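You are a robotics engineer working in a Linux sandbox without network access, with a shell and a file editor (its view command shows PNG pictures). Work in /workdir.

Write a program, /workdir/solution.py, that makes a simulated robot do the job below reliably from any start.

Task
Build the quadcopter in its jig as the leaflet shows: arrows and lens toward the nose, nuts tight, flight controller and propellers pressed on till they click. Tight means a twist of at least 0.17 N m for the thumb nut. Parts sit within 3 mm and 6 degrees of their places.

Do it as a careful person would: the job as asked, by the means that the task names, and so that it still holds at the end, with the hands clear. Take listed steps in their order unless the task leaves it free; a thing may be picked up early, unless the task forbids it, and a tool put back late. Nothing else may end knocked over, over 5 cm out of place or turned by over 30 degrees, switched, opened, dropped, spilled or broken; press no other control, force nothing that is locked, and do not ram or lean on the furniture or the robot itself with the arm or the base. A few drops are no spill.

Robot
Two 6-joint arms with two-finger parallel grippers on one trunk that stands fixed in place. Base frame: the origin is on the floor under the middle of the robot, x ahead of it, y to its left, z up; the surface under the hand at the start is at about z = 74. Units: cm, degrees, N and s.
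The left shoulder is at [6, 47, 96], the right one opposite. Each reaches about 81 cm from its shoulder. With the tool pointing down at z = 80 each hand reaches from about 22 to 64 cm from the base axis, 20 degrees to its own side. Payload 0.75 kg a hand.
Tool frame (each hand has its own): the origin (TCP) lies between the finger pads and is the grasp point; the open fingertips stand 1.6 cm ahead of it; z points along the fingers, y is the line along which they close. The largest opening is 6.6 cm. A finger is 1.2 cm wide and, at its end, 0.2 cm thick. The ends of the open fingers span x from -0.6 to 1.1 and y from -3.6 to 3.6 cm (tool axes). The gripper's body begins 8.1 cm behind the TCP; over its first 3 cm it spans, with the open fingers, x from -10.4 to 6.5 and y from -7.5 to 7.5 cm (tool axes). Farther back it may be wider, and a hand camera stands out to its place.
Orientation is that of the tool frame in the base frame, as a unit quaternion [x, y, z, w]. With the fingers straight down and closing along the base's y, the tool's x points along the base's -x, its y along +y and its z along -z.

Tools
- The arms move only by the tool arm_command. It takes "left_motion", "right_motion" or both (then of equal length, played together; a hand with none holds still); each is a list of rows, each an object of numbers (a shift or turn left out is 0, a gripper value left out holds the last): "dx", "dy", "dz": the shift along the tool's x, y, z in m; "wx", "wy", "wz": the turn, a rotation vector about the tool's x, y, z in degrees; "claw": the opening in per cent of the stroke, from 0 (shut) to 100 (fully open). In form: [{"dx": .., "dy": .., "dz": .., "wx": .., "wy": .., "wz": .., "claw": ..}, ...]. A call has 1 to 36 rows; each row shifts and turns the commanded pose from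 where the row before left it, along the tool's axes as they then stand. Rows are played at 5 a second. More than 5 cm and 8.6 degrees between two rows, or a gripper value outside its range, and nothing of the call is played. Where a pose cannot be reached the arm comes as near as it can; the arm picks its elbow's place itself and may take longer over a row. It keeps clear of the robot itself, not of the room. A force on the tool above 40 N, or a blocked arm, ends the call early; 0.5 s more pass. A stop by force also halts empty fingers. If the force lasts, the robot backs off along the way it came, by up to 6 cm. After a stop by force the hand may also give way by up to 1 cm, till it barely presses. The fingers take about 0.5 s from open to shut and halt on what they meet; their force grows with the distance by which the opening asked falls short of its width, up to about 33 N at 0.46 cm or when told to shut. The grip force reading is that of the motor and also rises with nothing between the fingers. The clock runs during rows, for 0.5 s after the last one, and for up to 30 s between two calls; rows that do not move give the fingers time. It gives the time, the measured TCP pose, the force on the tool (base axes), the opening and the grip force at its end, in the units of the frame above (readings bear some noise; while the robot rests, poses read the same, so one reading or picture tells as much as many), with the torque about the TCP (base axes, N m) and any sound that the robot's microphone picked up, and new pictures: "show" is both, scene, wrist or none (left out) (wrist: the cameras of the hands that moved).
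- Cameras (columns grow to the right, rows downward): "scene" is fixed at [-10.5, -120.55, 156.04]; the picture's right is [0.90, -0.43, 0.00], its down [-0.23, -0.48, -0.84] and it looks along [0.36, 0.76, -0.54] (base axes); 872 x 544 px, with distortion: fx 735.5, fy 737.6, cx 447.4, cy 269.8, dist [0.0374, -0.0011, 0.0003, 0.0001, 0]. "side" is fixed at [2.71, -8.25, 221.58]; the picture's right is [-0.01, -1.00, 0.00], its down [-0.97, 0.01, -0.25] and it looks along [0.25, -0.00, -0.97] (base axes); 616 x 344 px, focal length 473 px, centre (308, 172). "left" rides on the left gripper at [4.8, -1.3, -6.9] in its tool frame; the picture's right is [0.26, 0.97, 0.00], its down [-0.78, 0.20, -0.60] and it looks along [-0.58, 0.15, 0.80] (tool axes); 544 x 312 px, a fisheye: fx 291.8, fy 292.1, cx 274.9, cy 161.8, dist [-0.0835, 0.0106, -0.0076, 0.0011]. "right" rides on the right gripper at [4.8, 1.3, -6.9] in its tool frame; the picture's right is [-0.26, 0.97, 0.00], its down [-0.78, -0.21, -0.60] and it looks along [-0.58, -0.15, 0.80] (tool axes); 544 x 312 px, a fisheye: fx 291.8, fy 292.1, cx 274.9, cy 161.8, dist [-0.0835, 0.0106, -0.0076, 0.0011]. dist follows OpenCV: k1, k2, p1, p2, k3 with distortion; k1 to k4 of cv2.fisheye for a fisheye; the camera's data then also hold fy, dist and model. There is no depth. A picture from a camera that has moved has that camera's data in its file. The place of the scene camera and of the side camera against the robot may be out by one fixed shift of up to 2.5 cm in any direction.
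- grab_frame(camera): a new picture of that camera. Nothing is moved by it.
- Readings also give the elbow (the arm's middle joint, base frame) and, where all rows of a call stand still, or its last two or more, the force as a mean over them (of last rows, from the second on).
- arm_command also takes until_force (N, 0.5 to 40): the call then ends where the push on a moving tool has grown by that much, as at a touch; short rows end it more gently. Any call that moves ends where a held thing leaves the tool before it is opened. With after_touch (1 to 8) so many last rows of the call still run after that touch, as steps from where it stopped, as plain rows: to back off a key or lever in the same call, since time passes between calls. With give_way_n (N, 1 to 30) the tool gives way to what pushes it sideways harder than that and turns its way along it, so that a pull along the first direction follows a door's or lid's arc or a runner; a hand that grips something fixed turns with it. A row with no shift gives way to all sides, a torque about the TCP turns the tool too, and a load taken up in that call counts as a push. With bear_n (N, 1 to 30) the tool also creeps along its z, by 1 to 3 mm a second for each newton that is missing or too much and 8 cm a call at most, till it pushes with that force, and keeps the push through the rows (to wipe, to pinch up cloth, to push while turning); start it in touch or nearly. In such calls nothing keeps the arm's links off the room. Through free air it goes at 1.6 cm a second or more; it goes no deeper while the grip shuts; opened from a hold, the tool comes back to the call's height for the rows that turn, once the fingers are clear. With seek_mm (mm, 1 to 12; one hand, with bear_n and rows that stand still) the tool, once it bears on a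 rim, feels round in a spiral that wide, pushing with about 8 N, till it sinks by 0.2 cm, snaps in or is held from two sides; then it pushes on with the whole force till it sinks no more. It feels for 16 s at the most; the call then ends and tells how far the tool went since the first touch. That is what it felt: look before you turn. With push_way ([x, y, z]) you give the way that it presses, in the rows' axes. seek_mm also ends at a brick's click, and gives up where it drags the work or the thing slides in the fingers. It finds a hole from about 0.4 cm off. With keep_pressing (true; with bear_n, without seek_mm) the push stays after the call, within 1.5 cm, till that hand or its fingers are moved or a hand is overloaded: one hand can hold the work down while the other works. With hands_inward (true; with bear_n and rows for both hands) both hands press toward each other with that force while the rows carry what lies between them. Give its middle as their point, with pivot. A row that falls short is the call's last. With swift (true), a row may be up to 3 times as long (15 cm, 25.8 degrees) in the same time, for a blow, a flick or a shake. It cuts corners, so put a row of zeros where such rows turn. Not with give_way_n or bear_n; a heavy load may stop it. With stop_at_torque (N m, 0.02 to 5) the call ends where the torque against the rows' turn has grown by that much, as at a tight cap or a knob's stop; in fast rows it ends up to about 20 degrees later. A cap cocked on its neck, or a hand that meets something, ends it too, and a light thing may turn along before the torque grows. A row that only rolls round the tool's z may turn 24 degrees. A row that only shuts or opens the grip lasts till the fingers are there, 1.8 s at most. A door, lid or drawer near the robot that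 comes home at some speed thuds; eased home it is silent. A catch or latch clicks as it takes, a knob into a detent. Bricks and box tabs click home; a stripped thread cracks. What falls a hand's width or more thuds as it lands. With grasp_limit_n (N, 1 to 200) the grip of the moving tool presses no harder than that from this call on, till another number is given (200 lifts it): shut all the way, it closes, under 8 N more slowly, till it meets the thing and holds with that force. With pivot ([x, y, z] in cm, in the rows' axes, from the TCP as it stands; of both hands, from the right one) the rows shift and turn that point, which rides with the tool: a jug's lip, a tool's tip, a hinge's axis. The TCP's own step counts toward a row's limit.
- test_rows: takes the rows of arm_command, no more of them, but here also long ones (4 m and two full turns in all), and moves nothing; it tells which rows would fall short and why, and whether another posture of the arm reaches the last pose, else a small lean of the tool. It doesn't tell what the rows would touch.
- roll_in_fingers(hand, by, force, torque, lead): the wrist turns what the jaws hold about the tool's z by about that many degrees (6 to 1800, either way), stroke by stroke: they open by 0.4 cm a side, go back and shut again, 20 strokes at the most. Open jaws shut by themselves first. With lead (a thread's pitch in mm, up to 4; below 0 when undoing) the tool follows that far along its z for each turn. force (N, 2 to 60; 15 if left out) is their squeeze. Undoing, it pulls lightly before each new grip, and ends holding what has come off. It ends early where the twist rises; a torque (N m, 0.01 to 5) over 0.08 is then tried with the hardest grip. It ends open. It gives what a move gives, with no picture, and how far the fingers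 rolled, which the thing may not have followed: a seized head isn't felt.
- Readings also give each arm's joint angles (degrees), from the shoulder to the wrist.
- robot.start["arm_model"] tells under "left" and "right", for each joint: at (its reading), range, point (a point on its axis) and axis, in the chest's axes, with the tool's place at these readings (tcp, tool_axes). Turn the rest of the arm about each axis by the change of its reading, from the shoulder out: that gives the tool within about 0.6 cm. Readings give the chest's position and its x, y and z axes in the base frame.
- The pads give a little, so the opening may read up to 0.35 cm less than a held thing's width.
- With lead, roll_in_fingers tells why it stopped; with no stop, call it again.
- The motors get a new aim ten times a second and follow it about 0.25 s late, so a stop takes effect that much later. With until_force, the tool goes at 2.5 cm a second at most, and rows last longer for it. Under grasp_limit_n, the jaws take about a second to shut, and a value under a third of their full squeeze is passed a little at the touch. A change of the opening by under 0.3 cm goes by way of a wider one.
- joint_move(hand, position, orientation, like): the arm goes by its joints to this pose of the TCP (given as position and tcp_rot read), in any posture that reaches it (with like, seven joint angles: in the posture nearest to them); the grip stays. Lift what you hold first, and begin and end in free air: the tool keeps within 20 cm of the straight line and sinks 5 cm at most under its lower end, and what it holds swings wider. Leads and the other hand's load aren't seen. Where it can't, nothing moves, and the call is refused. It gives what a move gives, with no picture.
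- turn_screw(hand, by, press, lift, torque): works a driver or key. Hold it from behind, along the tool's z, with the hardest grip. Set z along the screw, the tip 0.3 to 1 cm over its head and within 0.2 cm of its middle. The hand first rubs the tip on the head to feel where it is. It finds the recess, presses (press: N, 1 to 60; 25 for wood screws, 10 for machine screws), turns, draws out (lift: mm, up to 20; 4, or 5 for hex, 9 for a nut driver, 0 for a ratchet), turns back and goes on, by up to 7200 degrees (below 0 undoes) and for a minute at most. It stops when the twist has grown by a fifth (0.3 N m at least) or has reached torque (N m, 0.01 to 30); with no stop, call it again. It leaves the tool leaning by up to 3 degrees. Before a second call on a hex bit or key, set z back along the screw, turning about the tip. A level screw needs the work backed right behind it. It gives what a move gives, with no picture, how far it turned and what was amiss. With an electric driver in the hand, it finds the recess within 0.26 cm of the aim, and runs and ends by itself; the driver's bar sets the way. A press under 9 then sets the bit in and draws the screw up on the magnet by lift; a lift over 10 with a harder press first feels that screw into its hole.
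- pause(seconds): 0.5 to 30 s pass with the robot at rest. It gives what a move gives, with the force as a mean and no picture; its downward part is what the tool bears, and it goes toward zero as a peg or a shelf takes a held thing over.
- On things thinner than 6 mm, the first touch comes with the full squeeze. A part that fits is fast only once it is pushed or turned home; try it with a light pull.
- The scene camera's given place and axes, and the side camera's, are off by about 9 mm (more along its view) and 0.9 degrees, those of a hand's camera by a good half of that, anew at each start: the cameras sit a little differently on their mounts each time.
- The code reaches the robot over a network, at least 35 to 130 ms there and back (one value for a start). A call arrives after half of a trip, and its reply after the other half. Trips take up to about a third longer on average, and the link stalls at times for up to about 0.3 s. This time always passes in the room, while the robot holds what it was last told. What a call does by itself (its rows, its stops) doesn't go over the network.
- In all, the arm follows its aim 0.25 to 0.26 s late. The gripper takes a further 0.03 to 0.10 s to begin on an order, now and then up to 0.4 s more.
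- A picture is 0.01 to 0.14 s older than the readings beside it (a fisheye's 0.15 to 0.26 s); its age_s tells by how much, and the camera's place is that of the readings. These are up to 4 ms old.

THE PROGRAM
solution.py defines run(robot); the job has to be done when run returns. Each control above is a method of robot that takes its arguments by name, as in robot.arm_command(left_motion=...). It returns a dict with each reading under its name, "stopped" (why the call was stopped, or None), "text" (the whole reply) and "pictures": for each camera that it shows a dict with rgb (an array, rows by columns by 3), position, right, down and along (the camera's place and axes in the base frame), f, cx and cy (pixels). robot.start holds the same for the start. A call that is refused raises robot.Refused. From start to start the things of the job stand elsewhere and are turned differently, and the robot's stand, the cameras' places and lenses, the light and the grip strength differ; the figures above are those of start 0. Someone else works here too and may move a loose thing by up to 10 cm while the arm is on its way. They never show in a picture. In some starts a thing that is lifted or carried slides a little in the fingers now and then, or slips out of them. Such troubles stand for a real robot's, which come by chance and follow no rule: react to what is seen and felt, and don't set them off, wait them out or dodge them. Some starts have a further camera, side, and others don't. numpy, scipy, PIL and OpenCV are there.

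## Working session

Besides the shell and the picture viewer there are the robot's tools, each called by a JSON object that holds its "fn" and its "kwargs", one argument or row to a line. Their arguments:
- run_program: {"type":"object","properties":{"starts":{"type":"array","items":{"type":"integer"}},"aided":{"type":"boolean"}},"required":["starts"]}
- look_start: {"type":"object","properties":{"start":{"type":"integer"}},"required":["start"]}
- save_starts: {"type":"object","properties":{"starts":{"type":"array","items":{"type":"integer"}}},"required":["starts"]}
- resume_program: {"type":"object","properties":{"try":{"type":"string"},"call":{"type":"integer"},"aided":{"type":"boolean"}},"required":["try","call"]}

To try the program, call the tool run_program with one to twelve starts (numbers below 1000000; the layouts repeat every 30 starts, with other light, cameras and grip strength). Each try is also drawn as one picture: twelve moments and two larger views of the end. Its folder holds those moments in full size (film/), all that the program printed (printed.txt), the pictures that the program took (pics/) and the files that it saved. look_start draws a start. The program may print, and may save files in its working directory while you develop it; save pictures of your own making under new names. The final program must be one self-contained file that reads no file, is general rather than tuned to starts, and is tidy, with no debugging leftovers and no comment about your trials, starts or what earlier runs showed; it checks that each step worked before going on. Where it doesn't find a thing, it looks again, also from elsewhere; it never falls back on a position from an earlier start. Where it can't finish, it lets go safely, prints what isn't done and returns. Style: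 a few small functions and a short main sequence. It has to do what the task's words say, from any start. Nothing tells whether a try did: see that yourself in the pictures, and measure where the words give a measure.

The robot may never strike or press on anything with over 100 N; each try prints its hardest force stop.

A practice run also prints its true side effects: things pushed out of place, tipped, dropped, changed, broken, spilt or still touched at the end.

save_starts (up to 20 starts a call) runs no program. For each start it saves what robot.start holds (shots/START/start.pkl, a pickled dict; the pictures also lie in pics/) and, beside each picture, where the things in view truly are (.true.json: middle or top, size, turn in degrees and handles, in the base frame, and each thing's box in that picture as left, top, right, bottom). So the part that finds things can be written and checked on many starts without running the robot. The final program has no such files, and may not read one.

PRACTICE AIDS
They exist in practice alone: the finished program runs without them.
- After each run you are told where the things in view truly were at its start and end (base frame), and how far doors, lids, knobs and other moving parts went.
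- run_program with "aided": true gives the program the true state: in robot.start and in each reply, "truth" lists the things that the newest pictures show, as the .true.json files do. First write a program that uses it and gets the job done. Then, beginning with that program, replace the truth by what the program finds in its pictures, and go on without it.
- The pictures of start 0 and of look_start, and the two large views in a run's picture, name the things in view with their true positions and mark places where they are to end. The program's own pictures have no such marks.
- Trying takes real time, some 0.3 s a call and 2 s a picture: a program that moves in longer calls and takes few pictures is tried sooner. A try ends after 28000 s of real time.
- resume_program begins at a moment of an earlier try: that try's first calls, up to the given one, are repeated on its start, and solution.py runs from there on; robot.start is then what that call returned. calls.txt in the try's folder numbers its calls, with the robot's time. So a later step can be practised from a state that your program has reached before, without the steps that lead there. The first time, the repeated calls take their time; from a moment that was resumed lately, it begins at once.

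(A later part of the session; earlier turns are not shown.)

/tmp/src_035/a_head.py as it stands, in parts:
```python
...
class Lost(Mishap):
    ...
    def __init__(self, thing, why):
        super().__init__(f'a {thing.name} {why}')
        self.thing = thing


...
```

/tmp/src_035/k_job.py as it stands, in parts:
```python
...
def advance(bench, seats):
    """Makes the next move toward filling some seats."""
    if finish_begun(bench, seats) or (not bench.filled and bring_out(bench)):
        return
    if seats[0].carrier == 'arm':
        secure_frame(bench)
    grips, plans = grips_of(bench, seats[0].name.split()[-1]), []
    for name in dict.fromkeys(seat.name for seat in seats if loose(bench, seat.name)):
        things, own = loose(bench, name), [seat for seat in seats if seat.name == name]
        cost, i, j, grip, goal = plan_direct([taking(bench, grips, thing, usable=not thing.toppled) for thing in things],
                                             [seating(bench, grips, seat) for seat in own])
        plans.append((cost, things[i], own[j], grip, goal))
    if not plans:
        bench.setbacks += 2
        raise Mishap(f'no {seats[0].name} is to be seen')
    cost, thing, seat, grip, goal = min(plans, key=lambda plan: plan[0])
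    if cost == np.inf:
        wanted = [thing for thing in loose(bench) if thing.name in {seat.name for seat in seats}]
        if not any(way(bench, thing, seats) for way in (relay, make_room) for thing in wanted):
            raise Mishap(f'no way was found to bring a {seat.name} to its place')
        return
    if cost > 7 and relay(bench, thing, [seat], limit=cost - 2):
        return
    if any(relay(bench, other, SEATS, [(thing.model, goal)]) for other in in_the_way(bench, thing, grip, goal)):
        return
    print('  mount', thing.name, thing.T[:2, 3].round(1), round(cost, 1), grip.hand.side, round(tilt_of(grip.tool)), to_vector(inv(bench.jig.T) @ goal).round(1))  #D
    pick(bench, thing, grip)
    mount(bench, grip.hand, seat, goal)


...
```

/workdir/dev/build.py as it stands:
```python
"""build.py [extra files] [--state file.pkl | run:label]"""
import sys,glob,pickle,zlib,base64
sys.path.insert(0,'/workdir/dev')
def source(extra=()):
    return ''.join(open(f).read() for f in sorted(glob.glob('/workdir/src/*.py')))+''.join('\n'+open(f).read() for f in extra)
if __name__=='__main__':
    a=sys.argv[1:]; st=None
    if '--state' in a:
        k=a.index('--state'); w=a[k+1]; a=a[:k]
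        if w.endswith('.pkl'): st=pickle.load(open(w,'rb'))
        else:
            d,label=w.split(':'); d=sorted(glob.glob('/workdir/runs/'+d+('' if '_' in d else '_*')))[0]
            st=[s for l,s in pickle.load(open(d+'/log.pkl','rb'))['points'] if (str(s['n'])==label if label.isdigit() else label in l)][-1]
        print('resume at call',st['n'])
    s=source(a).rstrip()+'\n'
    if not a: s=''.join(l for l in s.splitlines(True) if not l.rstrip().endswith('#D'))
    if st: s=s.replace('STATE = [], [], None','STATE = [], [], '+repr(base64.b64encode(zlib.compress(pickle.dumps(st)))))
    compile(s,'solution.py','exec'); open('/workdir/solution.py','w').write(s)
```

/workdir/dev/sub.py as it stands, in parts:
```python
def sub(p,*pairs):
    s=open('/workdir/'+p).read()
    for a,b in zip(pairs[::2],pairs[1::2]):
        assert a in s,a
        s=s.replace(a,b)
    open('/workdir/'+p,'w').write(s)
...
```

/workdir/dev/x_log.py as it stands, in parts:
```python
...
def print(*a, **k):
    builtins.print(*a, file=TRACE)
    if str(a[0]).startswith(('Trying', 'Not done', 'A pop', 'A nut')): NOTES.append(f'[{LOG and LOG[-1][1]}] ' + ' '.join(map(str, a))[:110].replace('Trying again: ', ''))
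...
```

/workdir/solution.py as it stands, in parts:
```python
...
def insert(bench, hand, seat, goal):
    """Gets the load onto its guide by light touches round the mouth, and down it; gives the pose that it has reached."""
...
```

```bash
cd /workdir; cat src/c_vision.py src/d_map.py | grep -v "#D$"
```

```text
# ---------------------------------------------------------------- fitting models to pictures

class View:
    """A hand camera's picture; T is the best knowledge of the camera's pose."""

    def __init__(self, picture, gain=1.0):
        self.picture, self.gain = picture['rgb'], white_balance(picture['rgb'], gain)
        self.mask = np.zeros(self.picture.shape[:2], np.uint8)
        self.focal = np.array([picture['f'], picture['fy']])
        self.centre = np.array([picture['cx'], picture['cy']])
        self.dist = np.r_[picture['dist'][::-1], 1.0]
        axes = np.array([picture['right'], picture['down'], picture['along']]).T
        self.T = pose(picture['position'], Rotation.from_matrix(axes).as_matrix())

    @property
    def rgb(self):
        return self.picture * np.float32(self.gain)

    def project(self, points):
        """Pixels of points given in the camera's frame."""
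        off_axis = np.hypot(points[..., 0], points[..., 1]) + 1e-9
        angle = np.minimum(np.arctan2(off_axis, points[..., 2]), 1.35)
        scale = angle * np.polyval(self.dist, angle ** 2) / off_axis
        return points[..., :2] * scale[..., None] * self.focal + self.centre

    def pixels(self, points):
        return self.project(move(inv(self.T), points))

    def inside(self, pixels, margin=4):
        height, width = self.mask.shape
        u, v = pixels[..., 0], pixels[..., 1]
        in_lens = norm((pixels - self.centre) / self.focal, axis=-1) < 0.93
        return in_lens & (u > margin) & (u < width - 1 - margin) & (v > margin) & (v < height - 1 - margin)

    def hide(self, model, T, margin=2):
        """Masks what a model, given in the camera's frame, covers."""
        mask = np.zeros_like(self.mask)
        for solid in model.solids:
            corners = move(T, solid.points[solid.faces])
            rings = np.concatenate([np.linspace(corners[:, k - 1], corners[:, k], 6, axis=1) for k in range(3)], 1)
            for ring in np.rint(self.project(rings)).astype(np.int32, order='C'):
                cv2.fillPoly(mask, [ring], 1)
        self.mask = cv2.dilate(mask, cv2.getStructuringElement(cv2.MORPH_ELLIPSE, (2 * margin + 1,) * 2))

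    def sees(self, pixels):
        u, v = (np.clip(np.rint(pixels[..., k]), 0, self.mask.shape[1 - k] - 1).astype(int) for k in (0, 1))
        return self.inside(pixels) & (self.mask[v, u] == 0)

    def colours(self, pixels):
        pixels = pixels.astype(np.float32)
        seen = cv2.remap(np.float32(self.picture), pixels[..., 0], pixels[..., 1], cv2.INTER_LINEAR, borderMode=cv2.BORDER_REPLICATE)
        return seen * np.float32(self.gain)


def white_balance(rgb, default):
    """The gains that give the green table its standard colour."""
    pixels = rgb[::3, ::3].reshape(-1, 3).astype(float)
    red, green, blue = (pixels * default).T
    table = pixels[(green > 1.12 * red) & (green > 0.98 * blue) & (green > 70) & (pixels.max(1) < 250)]
    if len(table) < 500:
        return default
    low, high = np.percentile(table[:, 1], (40, 90))
    return COLOURS['table'][:3] / np.median(table[(table[:, 1] >= low) & (table[:, 1] <= high)], axis=0)


def cast(eye, rays, bodies):
    """What rays from the eye meet first: distance, body, solid and the colour to expect."""
    with np.errstate(divide='ignore'):
        depth = np.where(rays[:, 2] < 0, (TABLE - eye[2]) / rays[:, 2], 1e6) + 3.0
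    owner = np.full((len(rays), 2), -1)
    colour = np.tile(np.array(COLOURS['table'], np.float32), (len(rays), 1))
    for b, (model, T) in enumerate(bodies):
        origin, ways = move(inv(T), eye), rays @ T[:3, :3]
        offsets = model.centres - origin
        along = ways @ offsets.T
        near = (offsets ** 2).sum(1) - np.maximum(along, 0) ** 2 < model.radii ** 2
        for s in np.flatnonzero(near.any(0)):
            solid, ids = model.solids[s], np.flatnonzero(near[:, s])
            slope = ways[ids] @ solid.planes[:, :3].T + 1e-12
            t = -(solid.planes[:, :3] @ origin + solid.planes[:, 3]) / slope
            entries = np.where(slope < 0, t, -1e9)
            entry = entries.max(1)
            hit = (entry < np.where(slope > 0, t, 1e9).min(1)) & (entry > 0) & (entry < depth[ids])
            upward = solid.planes[entries[hit].argmax(1), :3] @ T[2, :3]
            ids = ids[hit]
            depth[ids], owner[ids] = entry[hit], (b, s)
            colour[ids] = solid.colour
            colour[ids, :3] *= 0.65 + 0.35 * np.maximum(upward, 0)[:, None]
    return depth, owner, colour


class Outline:
    """Points on the visible edges of some bodies, with the colours expected on both sides."""

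    def __init__(self, view, bodies, others=(), spacing=3.0):
        eye = view.T[:3, 3]
        found = [self.sample(view, model, T, b, spacing) for b, (model, T) in enumerate(bodies)]
        points, tangents, owner = (np.concatenate(a) for a in zip(*found))
        distance = norm(points - eye, axis=1)
        aside = unit(np.cross(tangents, points - eye)) * (1.8 * distance / view.focal[0])[:, None]
        rays = unit(np.concatenate([points + aside, points - aside]) - eye)
        depth, met, colour = (a.reshape(2, len(points), *a.shape[1:]) for a in cast(eye, rays, [*bodies, *others]))
        own = (met == owner).all(2)
        keep = own.any(0) & (own | (depth > distance * 0.985 - 0.05)).all(0)
        keep &= norm(tone(colour[0, :, :3]) - tone(colour[1, :, :3]), axis=1) > 0.09
        pixels = view.pixels(points)
        along = unit(view.pixels(points + 0.01 * tangents) - pixels)
        normals = along[:, ::-1] * (1, -1)
        normals *= np.sign(((view.pixels(points + aside) - pixels) * normals).sum(1))[:, None]
        self.view, self.points, self.pixels, self.normals = view, points[keep], pixels[keep], normals[keep]
        self.sides, self.crease = colour[:, keep], own.all(0)[keep]
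        self.leverage = self.normals @ np.linalg.cholesky(inv(self.normals.T @ self.normals + np.eye(2)))

    @staticmethod
    def sample(view, model, T, body, spacing):
        eye = move(inv(T), view.T[:3, 3])
        facing = np.einsum('efk,ek->ef', model.normals, eye - model.ends[:, 0]) > 0
        edges = np.flatnonzero((facing[:, 0] != facing[:, 1]) | (facing.all(1) & model.sharp))
        ends = move(T, model.ends[edges])
        rays = unit(ends - view.T[:3, 3])
        lengths = np.r_[0, np.cumsum(norm(rays[:, 0] - rays[:, 1], axis=1) * view.focal[0])]
        where = np.interp(np.arange(spacing / 2, lengths[-1], spacing), lengths, np.arange(len(lengths)))
        index, share = where.astype(int), where % 1
        way = ends[index, 1] - ends[index, 0]
        points = ends[index, 0] + share[:, None] * way
        keep = view.sees(view.pixels(points))
        solids = model.owner[edges[index[keep]]]
        return points[keep], unit(way[keep]), np.c_[np.full(len(solids), body), solids]

    def profiles(self, reach):
        """How well the picture shows the expected edge at each half pixel across it, and its slope."""
        offsets = np.arange(-reach - 2.5, reach + 2.6, 0.5)
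        line = self.pixels[:, None] + offsets[:, None] * self.normals[:, None]
        along = self.normals[:, None, ::-1] * (1, -1)
        seen = sum(self.view.colours(line + k * along) for k in (-1, 0, 1)) / 3
        slope = norm(seen[:, 7:-3] - seen[:, 3:-7], axis=2)
        sharp = np.minimum(1.3 * slope / (norm(seen[:, 10:] - seen[:, :-10], axis=2) + 6), 1)
        shade = tone(seen)
        first, second = shade[:, 9:-1], shade[:, 1:-9]
        expected = [under_light(colour[:, None], side) for colour, side in zip(self.sides, (seen[:, 9:-1], seen[:, 1:-9]))]
        step = np.where(self.crease[:, None, None], np.float32([0.2, 0, 0]) * np.sign(
            self.sides[0, :, :1] - self.sides[1, :, :1])[:, None], expected[0] - expected[1])
        change = np.maximum(((first - second) * unit(step)).sum(2), 0)
        agree = change / (norm(first - second, axis=2) + 0.01)
        strength = np.tanh(change / (0.3 * norm(step, axis=2) + 0.05))
        like = np.exp(-(((first - expected[0]) ** 2).sum(2) + ((second - expected[1]) ** 2).sum(2)) / 0.2)
        score = sharp * agree ** 2 * strength * (0.2 + 0.8 * like) * self.view.sees(line[:, 5:-5])
        return offsets[5:-5], score, slope

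    def matches(self, reach):
        """For each point the offset to its edge in the picture, and how good that edge is."""
        offsets, score, slope = self.profiles(reach)
        peak = (slope[:, 1:-1] >= slope[:, :-2]) & (slope[:, 1:-1] > slope[:, 2:])
        rank = score[:, 1:-1] * peak * np.exp(-0.7 * (offsets[1:-1] / reach) ** 2)
        n, best = np.arange(len(rank)), rank.argmax(1) + 1
        before, at, after = slope[n, best - 1], slope[n, best], slope[n, best + 1]
        shift = np.clip(0.25 * (before - after) / np.minimum(before - 2 * at + after, -1e-6), -0.25, 0.25)
        return offsets[best] + shift, score[n, best] * peak[n, best - 1]

    def jacobian(self, frame):
        """Pixels across each edge for each cm and degree that the bodies move in this frame."""
        local = move(inv(frame), self.points)
        steps = np.eye(6) * 0.01
        moved = np.array([self.view.pixels(move(frame @ from_vector(step), local)) for step in steps])
        return np.einsum('jnk,nk->nj', moved - self.pixels, self.normals) / 0.01


def tone(rgb):
    """Colours as brightness and two tints; brightness counts little, as it changes with the light."""
    return np.log(rgb + 25) @ np.array([[0.17, 0.707, -0.408], [0.17, -0.707, -0.408], [0.17, 0, 0.816]], np.float32)


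def under_light(colour, seen):
    """The tone nearest to a seen colour that a colour (with its shine) may take in shade or glare."""
    colour, shine = colour[..., :3], colour[..., 3]
    glare = np.clip(seen.min(-1) - 1.05 * colour.min(-1), 0, 500 * shine)
    expected = tone(np.minimum(colour + glare[..., None], 255))
    expected[..., 0] += np.clip(tone(seen)[..., 0] - expected[..., 0], -0.16 - shine / 2, 0.04 + shine / 3)
    return expected


class Fit:
    """Fits bodies that move together with a frame; spread is the doubt about that frame's pose.

    The score is the share of their edges that the picture bears out, with all directions counting alike.
    """

    def __init__(self, view, bodies, frame, spread, others=(), reach=10, spacing=3.0):
        self.view, self.others, self.spacing = view, others, spacing
        self.bodies = [(model, inv(frame) @ T) for model, T in bodies]
        self.start = self.T = frame
        spread = np.asarray(spread, float)
        self.prior = np.diag(spread ** -2.0) if spread.ndim == 1 else inv(spread)
        self.information, self.score, self.count = np.zeros((6, 6)), 0.0, 0
        if reach > 4:
            self.search(reach)
        for reach in (4, 2.5, 2):
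            self.refine(reach)

    def outline(self):
        return Outline(self.view, [(model, self.T @ T) for model, T in self.bodies], self.others, self.spacing)

    def search(self, reach):
        """Tries many poses at once and narrows down on the best."""
        outline = self.outline()
        if len(outline.points) < 8:
            return
        pick = slice(None, None, len(outline.points) // 300 + 1)
        score, J = outline.profiles(reach)[1][pick].astype(np.float32), outline.jacobian(self.T)[pick]
        doubt, weight = inv(self.prior + J.T @ J / len(J) / reach ** 2), (outline.leverage[pick] ** 2).sum(1)
        random, best, n = np.random.default_rng(0), np.zeros((1, 6)), np.arange(len(J))
        for scale, blur in ((1.0, 4.0), (0.4, 3.0), (0.2, 2.0), (0.1, 1.0)):
            smooth = cv2.GaussianBlur(score, (0, 1), blur) * blur ** 0.5
            smooth[:, [0, -1]] = 0
            tries = best[random.integers(len(best), size=1500)]
            tries = np.r_[best, tries + scale * random.multivariate_normal(np.zeros(6), doubt, 1500)]
            index = np.clip(np.rint(2 * (tries @ J.T + reach)), 0, 4 * reach).astype(int)
            merit = np.average(smooth[n, index], 1, weight) - 0.004 * np.einsum('ti,ij,tj->t', tries, self.prior, tries)
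            best = tries[np.argsort(-merit)[:12]]
        self.T = self.T @ from_vector(best[0])

    def refine(self, reach):
        outline = self.outline()
        self.count = len(outline.points)
        if self.count < 8:
            self.score = 0.0
            return
        (offset, quality), J = outline.matches(reach), outline.jacobian(self.T)
        drift, step = to_vector(inv(self.start) @ self.T), np.zeros(6)
        for width in np.array([0.6, 0.45, 0.3, 0.3, 0.3]) * reach:
            weight = quality / (1 + ((offset - J @ step) / width) ** 2) ** 2
            self.information = (J.T * weight) @ J * EDGE_WEIGHT
            step = np.linalg.solve(self.information + self.prior,
                                   (J.T * weight) @ offset * EDGE_WEIGHT - self.prior @ drift)
        self.T = self.T @ from_vector(step)
        self.agreement = (quality > 0.2) * np.exp(-0.5 * (offset - J @ step) ** 2)
        self.score = float(abs(np.linalg.det((outline.leverage.T * self.agreement) @ outline.leverage)) ** 0.5)

    @property
    def doubt(self):
        return inv(self.information + self.prior)


# ---------------------------------------------------------------- finding things on the table

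CLASSES = dict(table=('table',), dark=('carbon', 'black', 'navy'), board=('board',), white=('white',),
               grey=('silver', 'disc', 'steel'), red=('red',), orange=('orange', 'anodised'), brass=('brass', 'yellow'),
               blue=('blue', 'seat'), pcb=('pcb',))
CLASS_OF = {paint: i for i, paints in enumerate(CLASSES.values()) for paint in paints}
BARE = CLASS_OF['table']
CELL, CORNER, CELLS = 0.2, np.array([14.0, -76.0]), (390, 750)
LAYERS = np.array([0.3, 1.1, 2.0, 3.0])


def cells_of(points):
    index = np.rint((points[..., :2] - CORNER) / CELL).astype(int)
    return np.clip(index[..., 0], 0, CELLS[0] - 1), np.clip(index[..., 1], 0, CELLS[1] - 1)


@lru_cache
def cell_centres():
    return np.moveaxis(np.indices(CELLS), 0, -1) * CELL + CORNER


def on_table(places, height=0.0):
    return np.insert(places, 2, TABLE + height, -1)


@lru_cache
def class_table():
    """How well each colour, in 64 steps a channel, fits each class in shade, light or glare."""
    seen = tone(np.moveaxis(np.indices((64, 64, 64)), 0, -1).astype(np.float32) * 4 + 2)
    misfit = np.full((64, 64, 64, len(CLASSES)), np.inf, np.float32)
    for paint, c in CLASS_OF.items():
        *colour, shine = COLOURS[paint]
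        for light, glare in [*zip((0.45, 0.6, 0.72, 0.85, 1, 1.12), [0] * 6), *zip([1] * 4, (100, 200, 350, 500))]:
            expected = tone(np.minimum(light * np.float32(colour) + glare * shine, 255).astype(np.float32))
            rare = 0.012 * (1 - light) ** 2 + 2e-5 * glare * (shine > 0)
            misfit[..., c] = np.minimum(misfit[..., c], ((seen - expected) ** 2 * (0.5, 1, 1)).sum(-1) + rare)
    return np.exp((misfit.min(-1, keepdims=True) - misfit) / 0.004)


def classes_of(rgb):
    return class_table()[tuple(np.moveaxis(np.minimum(rgb, 255).astype(int) // 4, -1, 0))]


def from_above(model, T, grid):
    """Height and solid of a model's top over the points of a grid; the solid is -1 beside it."""
    height, which = np.full(len(grid), -np.inf), np.full(len(grid), -1)
    for s, solid in enumerate(model.solids):
        corners = move(T, solid.points)[:, :2]
        ids = np.flatnonzero(((grid >= corners.min(0)) & (grid <= corners.max(0))).all(1))
        planes = solid.planes @ inv(T)
        rise = np.where(abs(planes[:, 2]) < 1e-6, 1e-6, planes[:, 2])
        z = -(grid[ids] @ planes[:, :2].T + planes[:, 3]) / rise
        top = np.where(rise > 0, z, np.inf).min(1)
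        hit = (top >= np.where(rise < 0, z, -np.inf).max(1)) & (top > height[ids])
        height[ids[hit]], which[ids[hit]] = top[hit], s
    return height, which


def plan_of(model, T):
    """The height of a model's top above the table, and its solid, in each cell."""
    height, which = from_above(model, T, cell_centres().reshape(-1, 2))
    return np.maximum(height - TABLE, 0).reshape(CELLS), which.reshape(CELLS)


def pattern(model, rest):
    """What a resting model looks like from above: for each colour class its points and layers."""
    corners = move(rest, model.ends.reshape(-1, 3))[:, :2]
    step = max(0.2, np.sqrt(np.ptp(corners, axis=0).prod()) / 30)
    axes = [np.arange(low - 2 - 2 * step, high + 2 + 2 * step, step) for low, high in zip(corners.min(0), corners.max(0))]
    grid = np.stack(np.meshgrid(*axes, indexing='ij'), -1)
    height, which = (a.reshape(grid.shape[:2]) for a in from_above(model, rest, grid.reshape(-1, 2)))
    classes = np.array([CLASS_OF[solid.paint] for solid in model.solids] + [-1])[which]
    layer = abs(np.maximum(height, 0)[..., None] - LAYERS).argmin(-1)
    low = (which >= 0) & (height < 3.5)
    away = cv2.distanceTransform((~low).astype(np.uint8), cv2.DIST_L2, 3) * step
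    areas = {int(c): (classes == c) & low for c in np.unique(classes[low])}
    areas = {c: area for c, area in areas.items() if area.sum() * step ** 2 > 0.7}
    areas[BARE] = (which < 0) & (away > 0.6) & (away < 0.9 + step)
    return {c: (grid[area][::area.sum() // 70 + 1], layer[area][::area.sum() // 70 + 1]) for c, area in areas.items()}


def sight(view, points):
    """The pixels of some points, and how much this picture tells about each."""
    distance, pixels = norm(points - view.T[:3, 3], axis=-1), view.pixels(points)
    steep = (view.T[2, 3] - points[..., 2]) / distance
    return pixels, steep ** 4 * (30 / np.maximum(distance, 20)) ** 2 * (view.sees(pixels) & (steep > 0.4))


class Mosaic:
    """The share of pictures that show each colour class at each cell and at a few heights."""

    def __init__(self, views):
        self.shares = np.zeros((len(LAYERS), *CELLS, len(CLASSES)), np.float32)
        self.ground, total = np.zeros(CELLS), np.zeros((len(LAYERS), *CELLS, 1), np.float32)
        for view in views:
            classes = classes_of(view.rgb)
            coarse = sight(view, on_table(cell_centres()[::10, ::10]))[1] > 0
            shown = cv2.resize(cv2.dilate(coarse.astype(np.uint8), np.ones((5, 5))), CELLS[::-1], interpolation=cv2.INTER_NEAREST)
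            for (k, z), cells in itertools.product(enumerate(LAYERS), np.array_split(np.argwhere(shown), 6)):
                pixels, weight = sight(view, on_table(cells * CELL + CORNER, z))
                (i, j), (u, v), weight = cells[weight > 0].T, np.rint(pixels[weight > 0]).astype(int).T, weight[weight > 0, None]
                self.shares[k, i, j] += classes[v, u] * weight
                total[k, i, j] += weight
        self.shares /= total + 1e-6

    def explain(self, model, T):
        """Counts what a known thing shows of itself as bare ground."""
        height, which = plan_of(model, T)
        own = classes_of(np.array([solid.colour[:3] for solid in model.solids]))[which[which >= 0]]
        shares = self.shares[:, which >= 0]
        bare = np.maximum(shares[..., BARE], 0.8 * (shares * own).max(-1))
        self.shares[:, which >= 0] = shares * (1 - 0.7 * own ** 0.5)
        self.shares[:, which >= 0, BARE] = bare
        self.ground = np.maximum(self.ground, height)

    def bare(self):
        """The cells where there is nothing but the table and known things."""
        cells = (self.shares[0, ..., BARE] > 0.5) | (self.ground > 0)
        return cv2.morphologyEx(cells.astype(np.uint8), cv2.MORPH_CLOSE, np.ones((13, 13))) > 0

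    def search(self, model, rest, yaws, allowed, count, step=1):
        """The best places for a model, as (score, pose)."""
        def match(places, turn, stride):
            shares = [self.shares[layer[::stride], *cells_of(places[:, None] + (points[::stride] - anchor) @ turn.T), c]
                      for c, (points, layer) in areas.items()]
            return np.exp(np.mean([np.log(0.85 * share + 0.15).mean(1) + 0.3 * np.log(share.mean(1) + 0.02) for share in shares], axis=0))

        areas = pattern(model, rest)
        key = min((c for c in areas if c != BARE), key=lambda c: (self.shares[1, ..., c] * allowed).sum())
        anchor = areas[key][0][norm(areas[key][0] - areas[key][0].mean(0), axis=1).argmin()]
        near = self.shares[..., key].max(0) * allowed > 0.25
        near[np.arange(CELLS[0]) % step > 0] = near[:, np.arange(CELLS[1]) % step > 0] = False
        found, best, cells = [], [], cell_centres()[near]
        for yaw in yaws:
            turn = rot('z', yaw)[:2, :2]
            places = cells[np.argsort(-match(cells, turn, 7))[:4000 // len(yaws) + 100]]
            found += [(score, place, yaw) for score, place in zip(match(places, turn, 1), places) if score > 0.2]
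        apart = max(1.6, 0.3 * (model.high - model.low).max())
        found.sort(key=lambda item: -item[0])
        while found and len(best) < count:
            score, place, yaw = found[0]
            best.append((float(score), flat(*place - rot('z', yaw)[:2, :2] @ anchor, TABLE, yaw) @ rest))
            found = [item for item in found if abs(item[1] - place).max() > apart or abs(wrapped(item[2] - yaw)) > 120]
        return best
```

```bash
cd /workdir; (sed -n 1,60p src/e_arm.py; cat src/f_space.py src/g_survey.py src/h_parts.py) | grep -v "#D$"
```

```text
# ---------------------------------------------------------------- the arms

SHOULDERS = {'left': np.array([6.0, 47, 96]), 'right': np.array([6.0, -47, 96])}
READING_SIGNS = {'left': np.array([-1, 1, 1, -1, 1, -1]), 'right': np.ones(6)}
LIMITS = np.array([[-110, -60, 30, -130, 10, -170], [110, 69, 160, 130, 120, 170]])
# An arm's errors: the joints' offsets, their give under weight and the camera's mount.
ERROR_DOUBT = np.r_[[4.0] * 6, 0, [0.3] * 4, 0, [0.5] * 6] + 1e-3
SAG = np.array([0, -1.42, -1.1, -1.0, -1.0, 0])
FRICTION, LOADED_FRICTION = np.array([0.27, 0.1, 0.15, 0.1, 0.12, 0.22]), np.array([0, 0.78, 0.45, 0, 0, 0])
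OPEN, FULL_GRIP, SLACK_GRIP = 6.6, 200, 2


def chain(side, q):
    """The tool's pose, and a point and the axis of each joint."""
    turret = rot('z', q[0])
    upper = turret @ rot('y', q[1])
    fore = upper @ rot('y', q[2] - 90)
    rolled = fore @ rot('x', q[3])
    hand = rolled @ rot('y', q[4])
    shoulder = SHOULDERS[side]
    elbow = shoulder + upper @ (6, 0, 30)
    wrist = elbow + 30 * fore[:, 0]
    return (pose(wrist + 20 * hand[:, 0], hand @ rot('x', q[5]) @ rot('y', 90)),
            np.array([shoulder, shoulder, elbow, wrist, wrist, wrist]),
            np.array([turret[:, 2], turret[:, 1], turret[:, 1], fore[:, 0], rolled[:, 1], hand[:, 0]]))


def forward(side, q):
    return chain(side, q)[0]


def backward(side, T):
    """The joint angles for one pose of the tool or for many; nan beyond reach."""
    x, y, z = wrist = np.moveaxis(T[..., :3, 3] - 20 * T[..., :3, 2] - SHOULDERS[side], -1, 0)
    reach, upper, crank = norm(wrist, axis=0), np.hypot(6, 30), np.degrees(np.arctan2(6, 30))
    reach = np.where((reach > 5) & (reach < upper + 30), reach, np.nan)
    turn = np.degrees(np.arctan2(y, x))
    lean = np.degrees(np.arctan2(np.hypot(x, y), z) - np.arccos((upper ** 2 + reach ** 2 - 900) / (2 * upper * reach))) - crank
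    bend = np.degrees(np.arccos((reach ** 2 - upper ** 2 - 900) / (60 * upper))) + crank
    M = np.moveaxis(rot('y', 90 - lean - bend) @ rot('z', -turn) @ T[..., :3, :3] @ rot('y', -90), (-2, -1), (0, 1))
    hand = np.degrees([np.arctan2(M[1, 0], -M[2, 0]), np.arccos(np.clip(M[0, 0], -1, 1)), np.arctan2(M[0, 1], M[0, 2])])
    return np.stack([turn, lean, bend, *hand], -1)


def jacobian(side, q, point):
    """How a point of the tool shifts and turns with each degree of each joint, in base axes."""
    _, origins, axes = chain(side, q)
    return np.r_[np.radians(np.cross(axes, point - origins).T), axes.T]


def levers(side, q):
    """The lever that the hand's weight has on each joint; about 1 for the outstretched arm."""
    return -jacobian(side, q, move(forward(side, q), (0, 0, -10)))[2]


def true_joints(side, raw, errors):
    return raw + errors[:6] + errors[6:12] * levers(side, raw)



# ---------------------------------------------------------------- keeping clear

@lru_cache(maxsize=64)
def surface(model, spacing):
    """Points spread over a model's faces."""
    points = []
    for solid in model.solids:
        for corners in solid.points[solid.faces]:
            n = int(norm(corners - np.roll(corners, 1, 0), axis=1).max() / spacing * 2) + 1
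            points.append(np.array([(i, j, n - i - j) for i in range(n + 1) for j in range(n + 1 - i)]) @ corners / n)
    points = np.concatenate(points)
    return points[np.unique(np.rint(points / spacing), axis=0, return_index=True)[1]]


GRIPPER = Model(box(-2.6, 3.1, -7.5, 7.5, -10.5, -7.8, 'black'), box(-10.5, -2, -3.1, 3.1, -14, -9.5, 'black'),
                box(-3.5, 3.5, -3.5, 3.5, -23, -10.5, 'black'),
                Solid([(x, y, z) for x, z in ((3, -7.6), (5.2, -6.2), (6.7, -7.5), (5.5, -9.5)) for y in (-2.6, 2.6)], 'black'))
TRUNK_EDGE = np.array([18, 88])  # x and z
BODY = surface(GRIPPER, 1.1)
FINGERS = np.r_[surface(Model(*fingers_model(0.02).solids[::2]), 0.25), surface(Model(*fingers_model(0.02).solids[1::2]), 0.7)]


def gripper_points(opening):
    return np.r_[FINGERS + np.sign(FINGERS[:, 1:2]) * (0, opening / 2, 0), BODY]


def clearance(points, bodies, enough=3.0, floor=TABLE):
    """The least distance of some points from the table, the robot's trunk and some bodies."""
    least = min(enough, points[:, 2].min() - floor, (points[:, ::2] - TRUNK_EDGE).max(1).min())
    for model, T in bodies:
        local = move(inv(T), points)
        local = local[((local > model.low - least) & (local < model.high + least)).all(1)] if least > 0 else local[:0]
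        for solid, centre, radius in zip(model.solids, model.centres, model.radii) if len(local) else ():
            near = local[norm(local - centre, axis=1) < radius + least]
            if len(near):
                least = min(least, (near @ solid.planes[:, :3].T + solid.planes[:, 3]).max(1).min())
    return least


def raised(hand, q, height):
    """The posture with the tool higher up and drawn in as far as that needs."""
    T = lifted(forward(hand.side, q), height)
    inward = unit((SHOULDERS[hand.side] - T[:3, 3]) * (1, 1, 0))
    postures = (backward(hand.side, pose(inward * way) @ T) for way in (0, height / 3, height))
    return next((p for p in postures if p[2] > min(q[2], 30) - 1 and p[4] > 5), q - (0, height, 0, 0, 0, 0))


def route(hand, goal, bodies, points):
    """Postures that lead to the goal with as much room as its two ends leave."""
    def room(q):
        return clearance(move(hand.pose(q), points), bodies)

    def worst(path):
        steps = [np.linspace(a, b, int(abs(b - a).max() / 2.5) + 3)[1:-1] for a, b in itertools.pairwise(path)]
        return min(room(q) - min(3.0, *(near + 0.2 * norm(q - end) for end, near in ends)) for q in np.concatenate(steps))

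    ends, tried = [(q, room(q)) for q in (hand.q, goal)], []
    for up, down in ((0, 0), (4, 0), (0, 4), (4, 4), (8, 8), (14, 14), (22, 22)):
        path = [hand.q] + [raised(hand, q, height) for q, height in ((hand.q, up), (goal, down)) if height] + [goal]
        tried.append((worst(path), path[1:]))
        if tried[-1][0] > -0.3:
            break
    return max(tried, key=lambda item: item[0])[1]


def viewpoints(hand, point, distances, leans=(0, 20, 40), swings=(0,), rolls=range(-180, 180, 30)):
    """Postures in which the camera sees a point past the fingers, with their distance and lean."""
    sight = inv(pose(hand.camera[:3, 3], rot('y', -22)))
    bearing = np.degrees(np.arctan2(*(np.asarray(point) - SHOULDERS[hand.side])[1::-1]))
    for distance, lean, swing, roll in itertools.product(distances, leans, swings, rolls):
        R = rot('z', bearing + swing) @ rot('y', 180 - lean) @ rot('z', roll)
        q = hand.reach(pose(point - distance * R[:, 2], R) @ sight)
        if q is not None:
            yield q, distance, lean


# ---------------------------------------------------------------- learning the arms' errors and the table

UNEXPLORED = (Model(box(20, 95, -75, 75, 0, 7, 'table'),
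                    Solid([(x, y, z) for x, z in ((60, 0), (70, 30), (95, 30), (95, 0)) for y in (-45, 45)], 'white')),
              flat(0, 0, TABLE))


class Kind:
    """How things of one kind lie about: their yaws, the doubt in their pose, and by which turns they may topple."""

    def __init__(self, yaws, doubt=(0.3, 0.3, 0.15, 1, 1, 6), rest=np.eye(4), foot=(0, 0, 0), step=1, falls=()):
        self.yaws, self.doubt, self.rest, self.foot, self.step, self.falls = yaws, doubt, rest, foot, step, falls


ANY_YAW, SQUARE = range(0, 360, 8), range(-16, 17, 2)
FIXED, ROUND = (0.3, 0.3, 0.02, 0.1, 0.1, 3), (0.3, 0.3, 0.15, 1, 1, 0.01)
KINDS = dict(
    jig=Kind(SQUARE), leaflet=Kind(SQUARE, FIXED, step=3), rack=Kind(SQUARE, FIXED, step=2), rail=Kind(SQUARE, FIXED, step=2),
    arm=Kind(range(0, 360, 4), (0.3, 0.3, 0.6, 6, 4, 3), pose((0, 0, 0.6), rot('y', -4.5)), (MOTOR, 0, 0),
             falls=rot('y', -4) @ rot('x', [92, -92])),
    propeller=Kind(range(0, 180, 4), (0.3, 0.3, 0.15, 3, 4, 3), step=2),
    board=Kind(ANY_YAW), controller=Kind(ANY_YAW), plate=Kind(range(0, 90, 6)),
    camera=Kind(ANY_YAW, (0.3, 0.3, 0.15, 1, 1, 12), falls=rot('y', [90])),
    spacer=Kind([0], ROUND, falls=rot('y', [90])), nut=Kind([0], ROUND, falls=rot('y', [48, 90, 180])))


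class Thing:
    def __init__(self, name, T):
        self.name, self.model, self.T, self.source = name, MODELS[name], T, T
        self.doubted, self.centred, self.tight, self.twists = False, False, False, {}
        self.kind, self.fixed, self.mounted = name.split()[-1], name in ('jig', 'leaflet', 'rack', 'rail'), name == 'jig'
        self.reset_doubt()

    def reset_doubt(self):
        self.doubt = np.diag(np.maximum(KINDS[self.kind].doubt, self.toppled * np.array([0.3, 0.3, 0.3, 6, 6, 0])) ** 2)

    @property
    def toppled(self):
        return self.T[2, 2] < 0.9

    @property
    def body(self):
        return self.model, self.T

    @property
    def middle(self):
        return move(self.T, (self.model.low + self.model.high) / 2)


class Bench:
    """The two hands and all that is known to be on the table. filled tells what is in each seat."""

    def __init__(self, robot):
        self.hands = [Hand(robot, side) for side in ('left', 'right')]
        self.jig, self.things, self.filled, self.bare = None, [], {}, np.zeros(CELLS, bool)
        self.lost, self.setbacks, self.random = [], 0, np.random.default_rng(0)
        self.troubles = Mishap, robot.Refused, ValueError, ArithmeticError

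    def bodies(self, *without):
        return [thing.body for thing in self.things if thing not in without] or [UNEXPLORED]

    def go(self, hand, goal, opening=None):
        """Takes a hand to a posture, with the other one out of the way."""
        if goal is None:
            raise Mishap('a pose is out of reach')
        other = self.hands[hand is self.hands[0]]
        if not other.parked:
            self.park(other)
        self.travel(hand, goal, opening)

    def travel(self, hand, goal, opening=None):
        points = gripper_points(OPEN if opening is not None else hand.opening)
        if hand.load:
            points = np.r_[points, move(hand.held, surface(hand.load.model, 0.7))]
        hand.follow(route(hand, goal, self.bodies(hand.load), points), opening=opening, swift=not hand.load)
        hand.jump(hand.aim)
        hand.parked = False

    def park(self, hand):
        self.travel(hand, np.array([35 if hand.side == 'left' else -35, -15, 110, 0, 70, 0.0]))
        hand.parked = True

    def clear_viewpoints(self, hand, point, *args, **options):
        points, bodies = gripper_points(OPEN), self.bodies()
        return [item for item in viewpoints(hand, point, *args, **options)
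                if clearance(move(hand.pose(item[0]), points), bodies) > 2]

    def look_at(self, hand, point, distance):
        """A picture of a point from about this distance, as steep and as soon as can be had."""
        options = self.clear_viewpoints(hand, point, distance * np.array([1, 1.2, 1.5]), leans=(10, 25, 40, 50))
        if options:
            costs = [abs(q - hand.q).max() / 8 + far + lean / 2 + 20 * (abs(q - hand.q).max() < 10) for q, far, lean in options]
            self.go(hand, options[np.argmin(costs + self.random.uniform(0, 5, len(costs)))][0], OPEN)
            return hand.look()


def calibrate(bench):
    """Finds the errors of both arms, and the jig's place, that explain all sightings of the jig."""
    def residuals(x):
        jig, found = inv(flat(x[0], x[1], TABLE, x[2])), []
        for hand, errors in zip(bench.hands, x[3:].reshape(2, -1) * ERROR_DOUBT):
            hand.errors = errors
            found += [weight @ to_vector(jig @ hand.camera_at(raw) @ seen) for raw, seen, weight in hand.sightings]
        return np.concatenate([x[3:], *found])

    start = np.r_[bench.jig.T[:2, 3], yaw_of(bench.jig.T), *(hand.errors / ERROR_DOUBT for hand in bench.hands)]
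    x = least_squares(residuals, start, loss='soft_l1', f_scale=3, max_nfev=25, ftol=1e-4).x
    bench.jig.T = flat(x[0], x[1], TABLE, x[2])
    residuals(x)


def sight_jig(bench, hand, view):
    """Looks for the jig in a picture and, if it is there, notes how it lies to the camera."""
    def guesses():
        if bench.jig:
            yield bench.jig.T
        for _, T in Mosaic([view]).search(MODELS['jig'], np.eye(4), range(-12, 13, 4), np.ones(CELLS), 2, step=3):
            yield T

    for T in guesses():
        for reach, spread in ((36, 2.5), (14, 1.0), (6, 0.5)):
            fit = Fit(view, [(MODELS['jig'], T)], T, spread * np.array([1, 1, 1, 2, 2, 2]), reach=reach)
            T = fit.T
        if fit.score > 0.45 and fit.count > 150:
            bench.jig = bench.jig or Thing('jig', T)
            doubt = 4 * fit.doubt + np.diag(np.array([0.03, 0.03, 0.03, 0.06, 0.06, 0.06]) ** 2)
            hand.sightings.append((view.raw, inv(view.T) @ T, np.linalg.cholesky(inv(doubt)).T))
            return True
    return False


def learn_arm(bench, hand):
    """Views the jig from many postures to learn where the hand truly is; gives the pictures."""
    views, way = [], np.sign(SHOULDERS[hand.side][1])
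    for y in (0, -10, 10, -20, 20):
        middle = bench.jig.T[:3, 3] if bench.jig else np.array([48, 4 * way, TABLE])
        views.append(bench.look_at(hand, middle + (0, way * y, 0), 34))
        if views[-1] and sight_jig(bench, hand, views[-1]):
            break
    else:
        raise Mishap('the jig was not found')
    calibrate(bench)
    options = bench.clear_viewpoints(hand, bench.jig.T[:3, 3], (22, 30, 42), (10, 30, 50), (-35, 0, 35), range(-150, 151, 60))
    postures, chosen = np.array([q for q, _, _ in options]), [hand.q]
    for _ in range(9):
        apart = norm((postures[:, None] - chosen) / (20, 15, 25, 30, 30, 130), axis=2).min(1)
        chosen.append(postures[apart.argmax()])
    for q in sorted(chosen[1:], key=lambda q: q[5] * np.sign(-hand.q[5] or 1)):
        bench.go(hand, q, OPEN)
        views.append(hand.look())
        if sight_jig(bench, hand, views[-1]):
            calibrate(bench)
    if len(hand.sightings) < 5:
        raise Mishap('the jig was not seen well enough')
    return [view for view in views if view]


def learn_arms(bench):
    views = [(hand, view) for hand in bench.hands for view in learn_arm(bench, hand)]
    return [hand.locate(view) for hand, view in views]


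# ---------------------------------------------------------------- finding the parts

FIXTURES = ['leaflet', 'rack', 'rail']
PARTS = (['orange arm', 'silver arm', 'orange propeller', 'white propeller'] * 2 + ['spacer', 'nut'] * 4
         + ['power board', 'flight controller', 'camera', 'top plate'])
VIEW_DOUBT, NUDGE = (np.diag(np.square(doubt)) for doubt in ((0.15, 0.15, 0.1, 0.2, 0.2, 0.3), (1, 1, 0.1, 0.2, 0.2, 0.3)))


def observe(thing, view, others, reach=10):
    """Corrects a thing's pose from a picture that shows it, with a wider search if it fits badly; gives the score."""
    fit = Fit(view, [thing.body], thing.T, thing.doubt + VIEW_DOUBT, others, reach, 2.0)
    if fit.score < 0.45 and reach > 10:
        wide = Fit(view, [thing.body], thing.T, thing.doubt + NUDGE, others, 2 * reach, 2.0)
        fit = wide if wide.score > max(fit.score + 0.15, 0.45) else fit
    if fit.score > 0.33 and fit.count > 20:
        thing.T, thing.doubt = flat(*fit.T[:2, 3], TABLE, yaw_of(fit.T)) if thing.fixed else fit.T, 3 * fit.doubt
    if thing.toppled:
        sunk, way = TABLE - move(thing.T, thing.model.ends[:, 0])[:, 2].min(), thing.middle - view.T[:3, 3]
        thing.T = pose(max(sunk, 0) * way / way[2]) @ thing.T
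    return fit.score


def confirm(thing, views, others):
    """Fits a thing to the pictures that show it best and tells how well they bear it out."""
    corners = move(thing.T, surface(thing.model, thing.model.radii.max() / 3))
    corners = corners[corners[:, 2] < corners[:, 2].min() + 8]

    def worth(view):
        way = view.T[:3, 3] - corners.mean(0)
        return view.sees(view.pixels(corners)).mean() ** 2 * unit(way)[2] / norm(way)

    best = [view for view in sorted(views, key=worth)[-4:] if worth(view) > 0.003][::-1]
    scores = sorted(observe(thing, view, others) for view in best)
    return np.mean(scores[-2:]) if scores else 0.0


def resting(model, R):
    """The pose of a model that lies on the ground, turned this way."""
    return pose((0, 0, -(model.ends @ R[2]).min()), R)


def candidates(mosaic, name, allowed, count, toppled):
    """Places where the mosaic may show a thing of this name, as (score, thing)."""
    kind, model = KINDS[name.split()[-1]], MODELS[name]
    for rest, yaws in [(kind.rest, kind.yaws), *((resting(model, R), range(0, 360, 6)) for R in kind.falls if toppled)]:
        for score, T in mosaic.search(model, rest, yaws, allowed, count, kind.step):
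            yield score, Thing(name, lifted(T, min(mosaic.ground[cells_of(move(T, kind.foot))], 1.3)))


def likelihood(thing, views, others):
    """How well some pictures bear a thing out; less so if it has toppled, or only fits at another height."""
    height = thing.middle[2]
    agreement = confirm(thing, views, others)
    return agreement ** 2 * (1 - 0.15 * thing.toppled) * (1 - 0.3 * (abs(thing.middle[2] - height) > 2 * KINDS[thing.kind].doubt[2]))


def identify(bench, mosaic, views, names, allowed, guesses=()):
    """Finds the things named in some pictures, by the mosaic or among some guesses, and adds them to the bench."""
    names, taken, found, bodies = list(names), np.zeros(CELLS, bool), [], bench.bodies()
    options = [(0.7, thing) for thing in guesses if thing.name in names]
    for name, wanted in Counter(names).items():
        count = 3 if name in FIXTURES else 4 * wanted + 6
        options += candidates(mosaic, name, allowed & (mosaic.ground < 1.5), count, bench.setbacks > 0)
    ranked = [(score * likelihood(thing, views, bodies), thing) for score, thing in options]
    for merit, thing in sorted(ranked, key=lambda item: -item[0]):
        if merit < 0.085 or thing.name not in names:
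            continue
        area = plan_of(*thing.body)[1] >= 0
        known = any(other.name == thing.name and norm(other.middle - thing.middle) < 1.2 for other in bench.things)
        buried = (mosaic.ground[area] > 1.5).sum() > 0.3 * area.sum() or clearance(thing.middle[None], bodies, 1, 0) < 0.3
        if taken[area].sum() < 0.3 * area.sum() and not known and (thing in guesses or not buried):
            taken |= area
            names.remove(thing.name)
            found.append(thing)
    for thing in found:
        mosaic.explain(*thing.body)
    bench.things += found


def missing(bench, names):
    return list((Counter(names) - Counter(thing.name for thing in bench.things)).elements())


def scan(bench, area, views, enough):
    """Adds pictures to some views till each place of an area has been seen well enough."""
    places = on_table(cell_centres()[::15, ::15][area[::15, ::15]])
    lack = np.full(len(places), float(enough)) - sum(sight(view, places)[1] for view in views)
    for hand in sorted(bench.hands, key=lambda hand: hand.parked):
        while len(todo := places[(lack > 0) & (places[:, 1] * np.sign(SHOULDERS[hand.side][1]) > -4)]):
            crowds = norm(todo[:, None] - todo, axis=2) < 12
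            point = todo[crowds[(crowds.sum(1) - 0.4 * norm(todo - hand.T[:3, 3], axis=1)).argmax()]].mean(0)
            lack -= 0.4 * enough * (norm(places - point, axis=1) < max(8, norm(todo - point, axis=1).min() + 3))
            if view := bench.look_at(hand, point, 28):
                views.append(view)
                lack -= sight(view, places)[1]


def find(bench, views, area, guesses=()):
    """Looks in some pictures of an area for all that is missing. A fixture may only show once the parts on it are known."""
    mosaic = Mosaic(views)
    for thing in bench.things:
        mosaic.explain(*thing.body)
    for names in (FIXTURES, PARTS, FIXTURES):
        if missing(bench, names):
            identify(bench, mosaic, views, missing(bench, names), area, guesses)
    bench.bare[area] = mosaic.bare()[area]


def loose(bench, name=None):
    return [thing for thing in bench.things if not (thing.fixed or thing.mounted) and name in (None, thing.name)]


def survey(bench, views=()):
    """Scans all that the hands can reach and finds the loose parts anew; scans again if some are missing."""
    places = cell_centres()
    beyond = np.minimum(*(norm(places - shoulder[:2], axis=2) for shoulder in SHOULDERS.values())) - 75
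    beyond, views = np.max([beyond, 25 - places[..., 0], abs(places[..., 1]) - 64], axis=0), list(views)
    for enough in (0.9, 2.2):
        scan(bench, beyond < 0, views, enough)
        guesses = [Thing(thing.name, thing.T) for thing in loose(bench)]
        bench.things = [thing for thing in bench.things if thing.fixed or thing.mounted] or [bench.jig]
        find(bench, views, beyond < 6, guesses)
        if not missing(bench, PARTS):
            break
```

```bash
cd /workdir; python3 - <<'E'
import sys; sys.path.insert(0,'/workdir/dev')
from sub import sub
sub('src/a_head.py', "f'a {thing.name} {why}'", "f'the {thing.name} {why}'")
sub('src/k_job.py', "to bring a {seat.name} to its place", "to bring the {seat.name} to its place")
E
python3 dev/build.py; python3 dev/lint.py; python3 -c "
import importlib.util as u; s=u.spec_from_file_location('s','solution.py'); m=u.module_from_spec(s); s.loader.exec_module(m); print('ok', len(m.SEATS))"; rm -rf __pycache__; grep -n "print(" solution.py; cp solution.py /tmp/final_037.py; cp -r src /tmp/src_037
```

```text
undefined []
unused ['run']
attrs never read []
attrs never set []
ok 20
1745:            print(f'A nut turns no further, but the fingers slip on it at {rises_of(twists).max():.2f} N m.')
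1971:        print(f'A pop was heard, but the {thing.name} is out of reach and was not pressed again.')
2033:    print('Trying again:', mishap)
2072:            print('Trying again:', mishap)
2089:    print('Not done: ' + ', '.join(names) if names else 'The quadcopter is built.')
```

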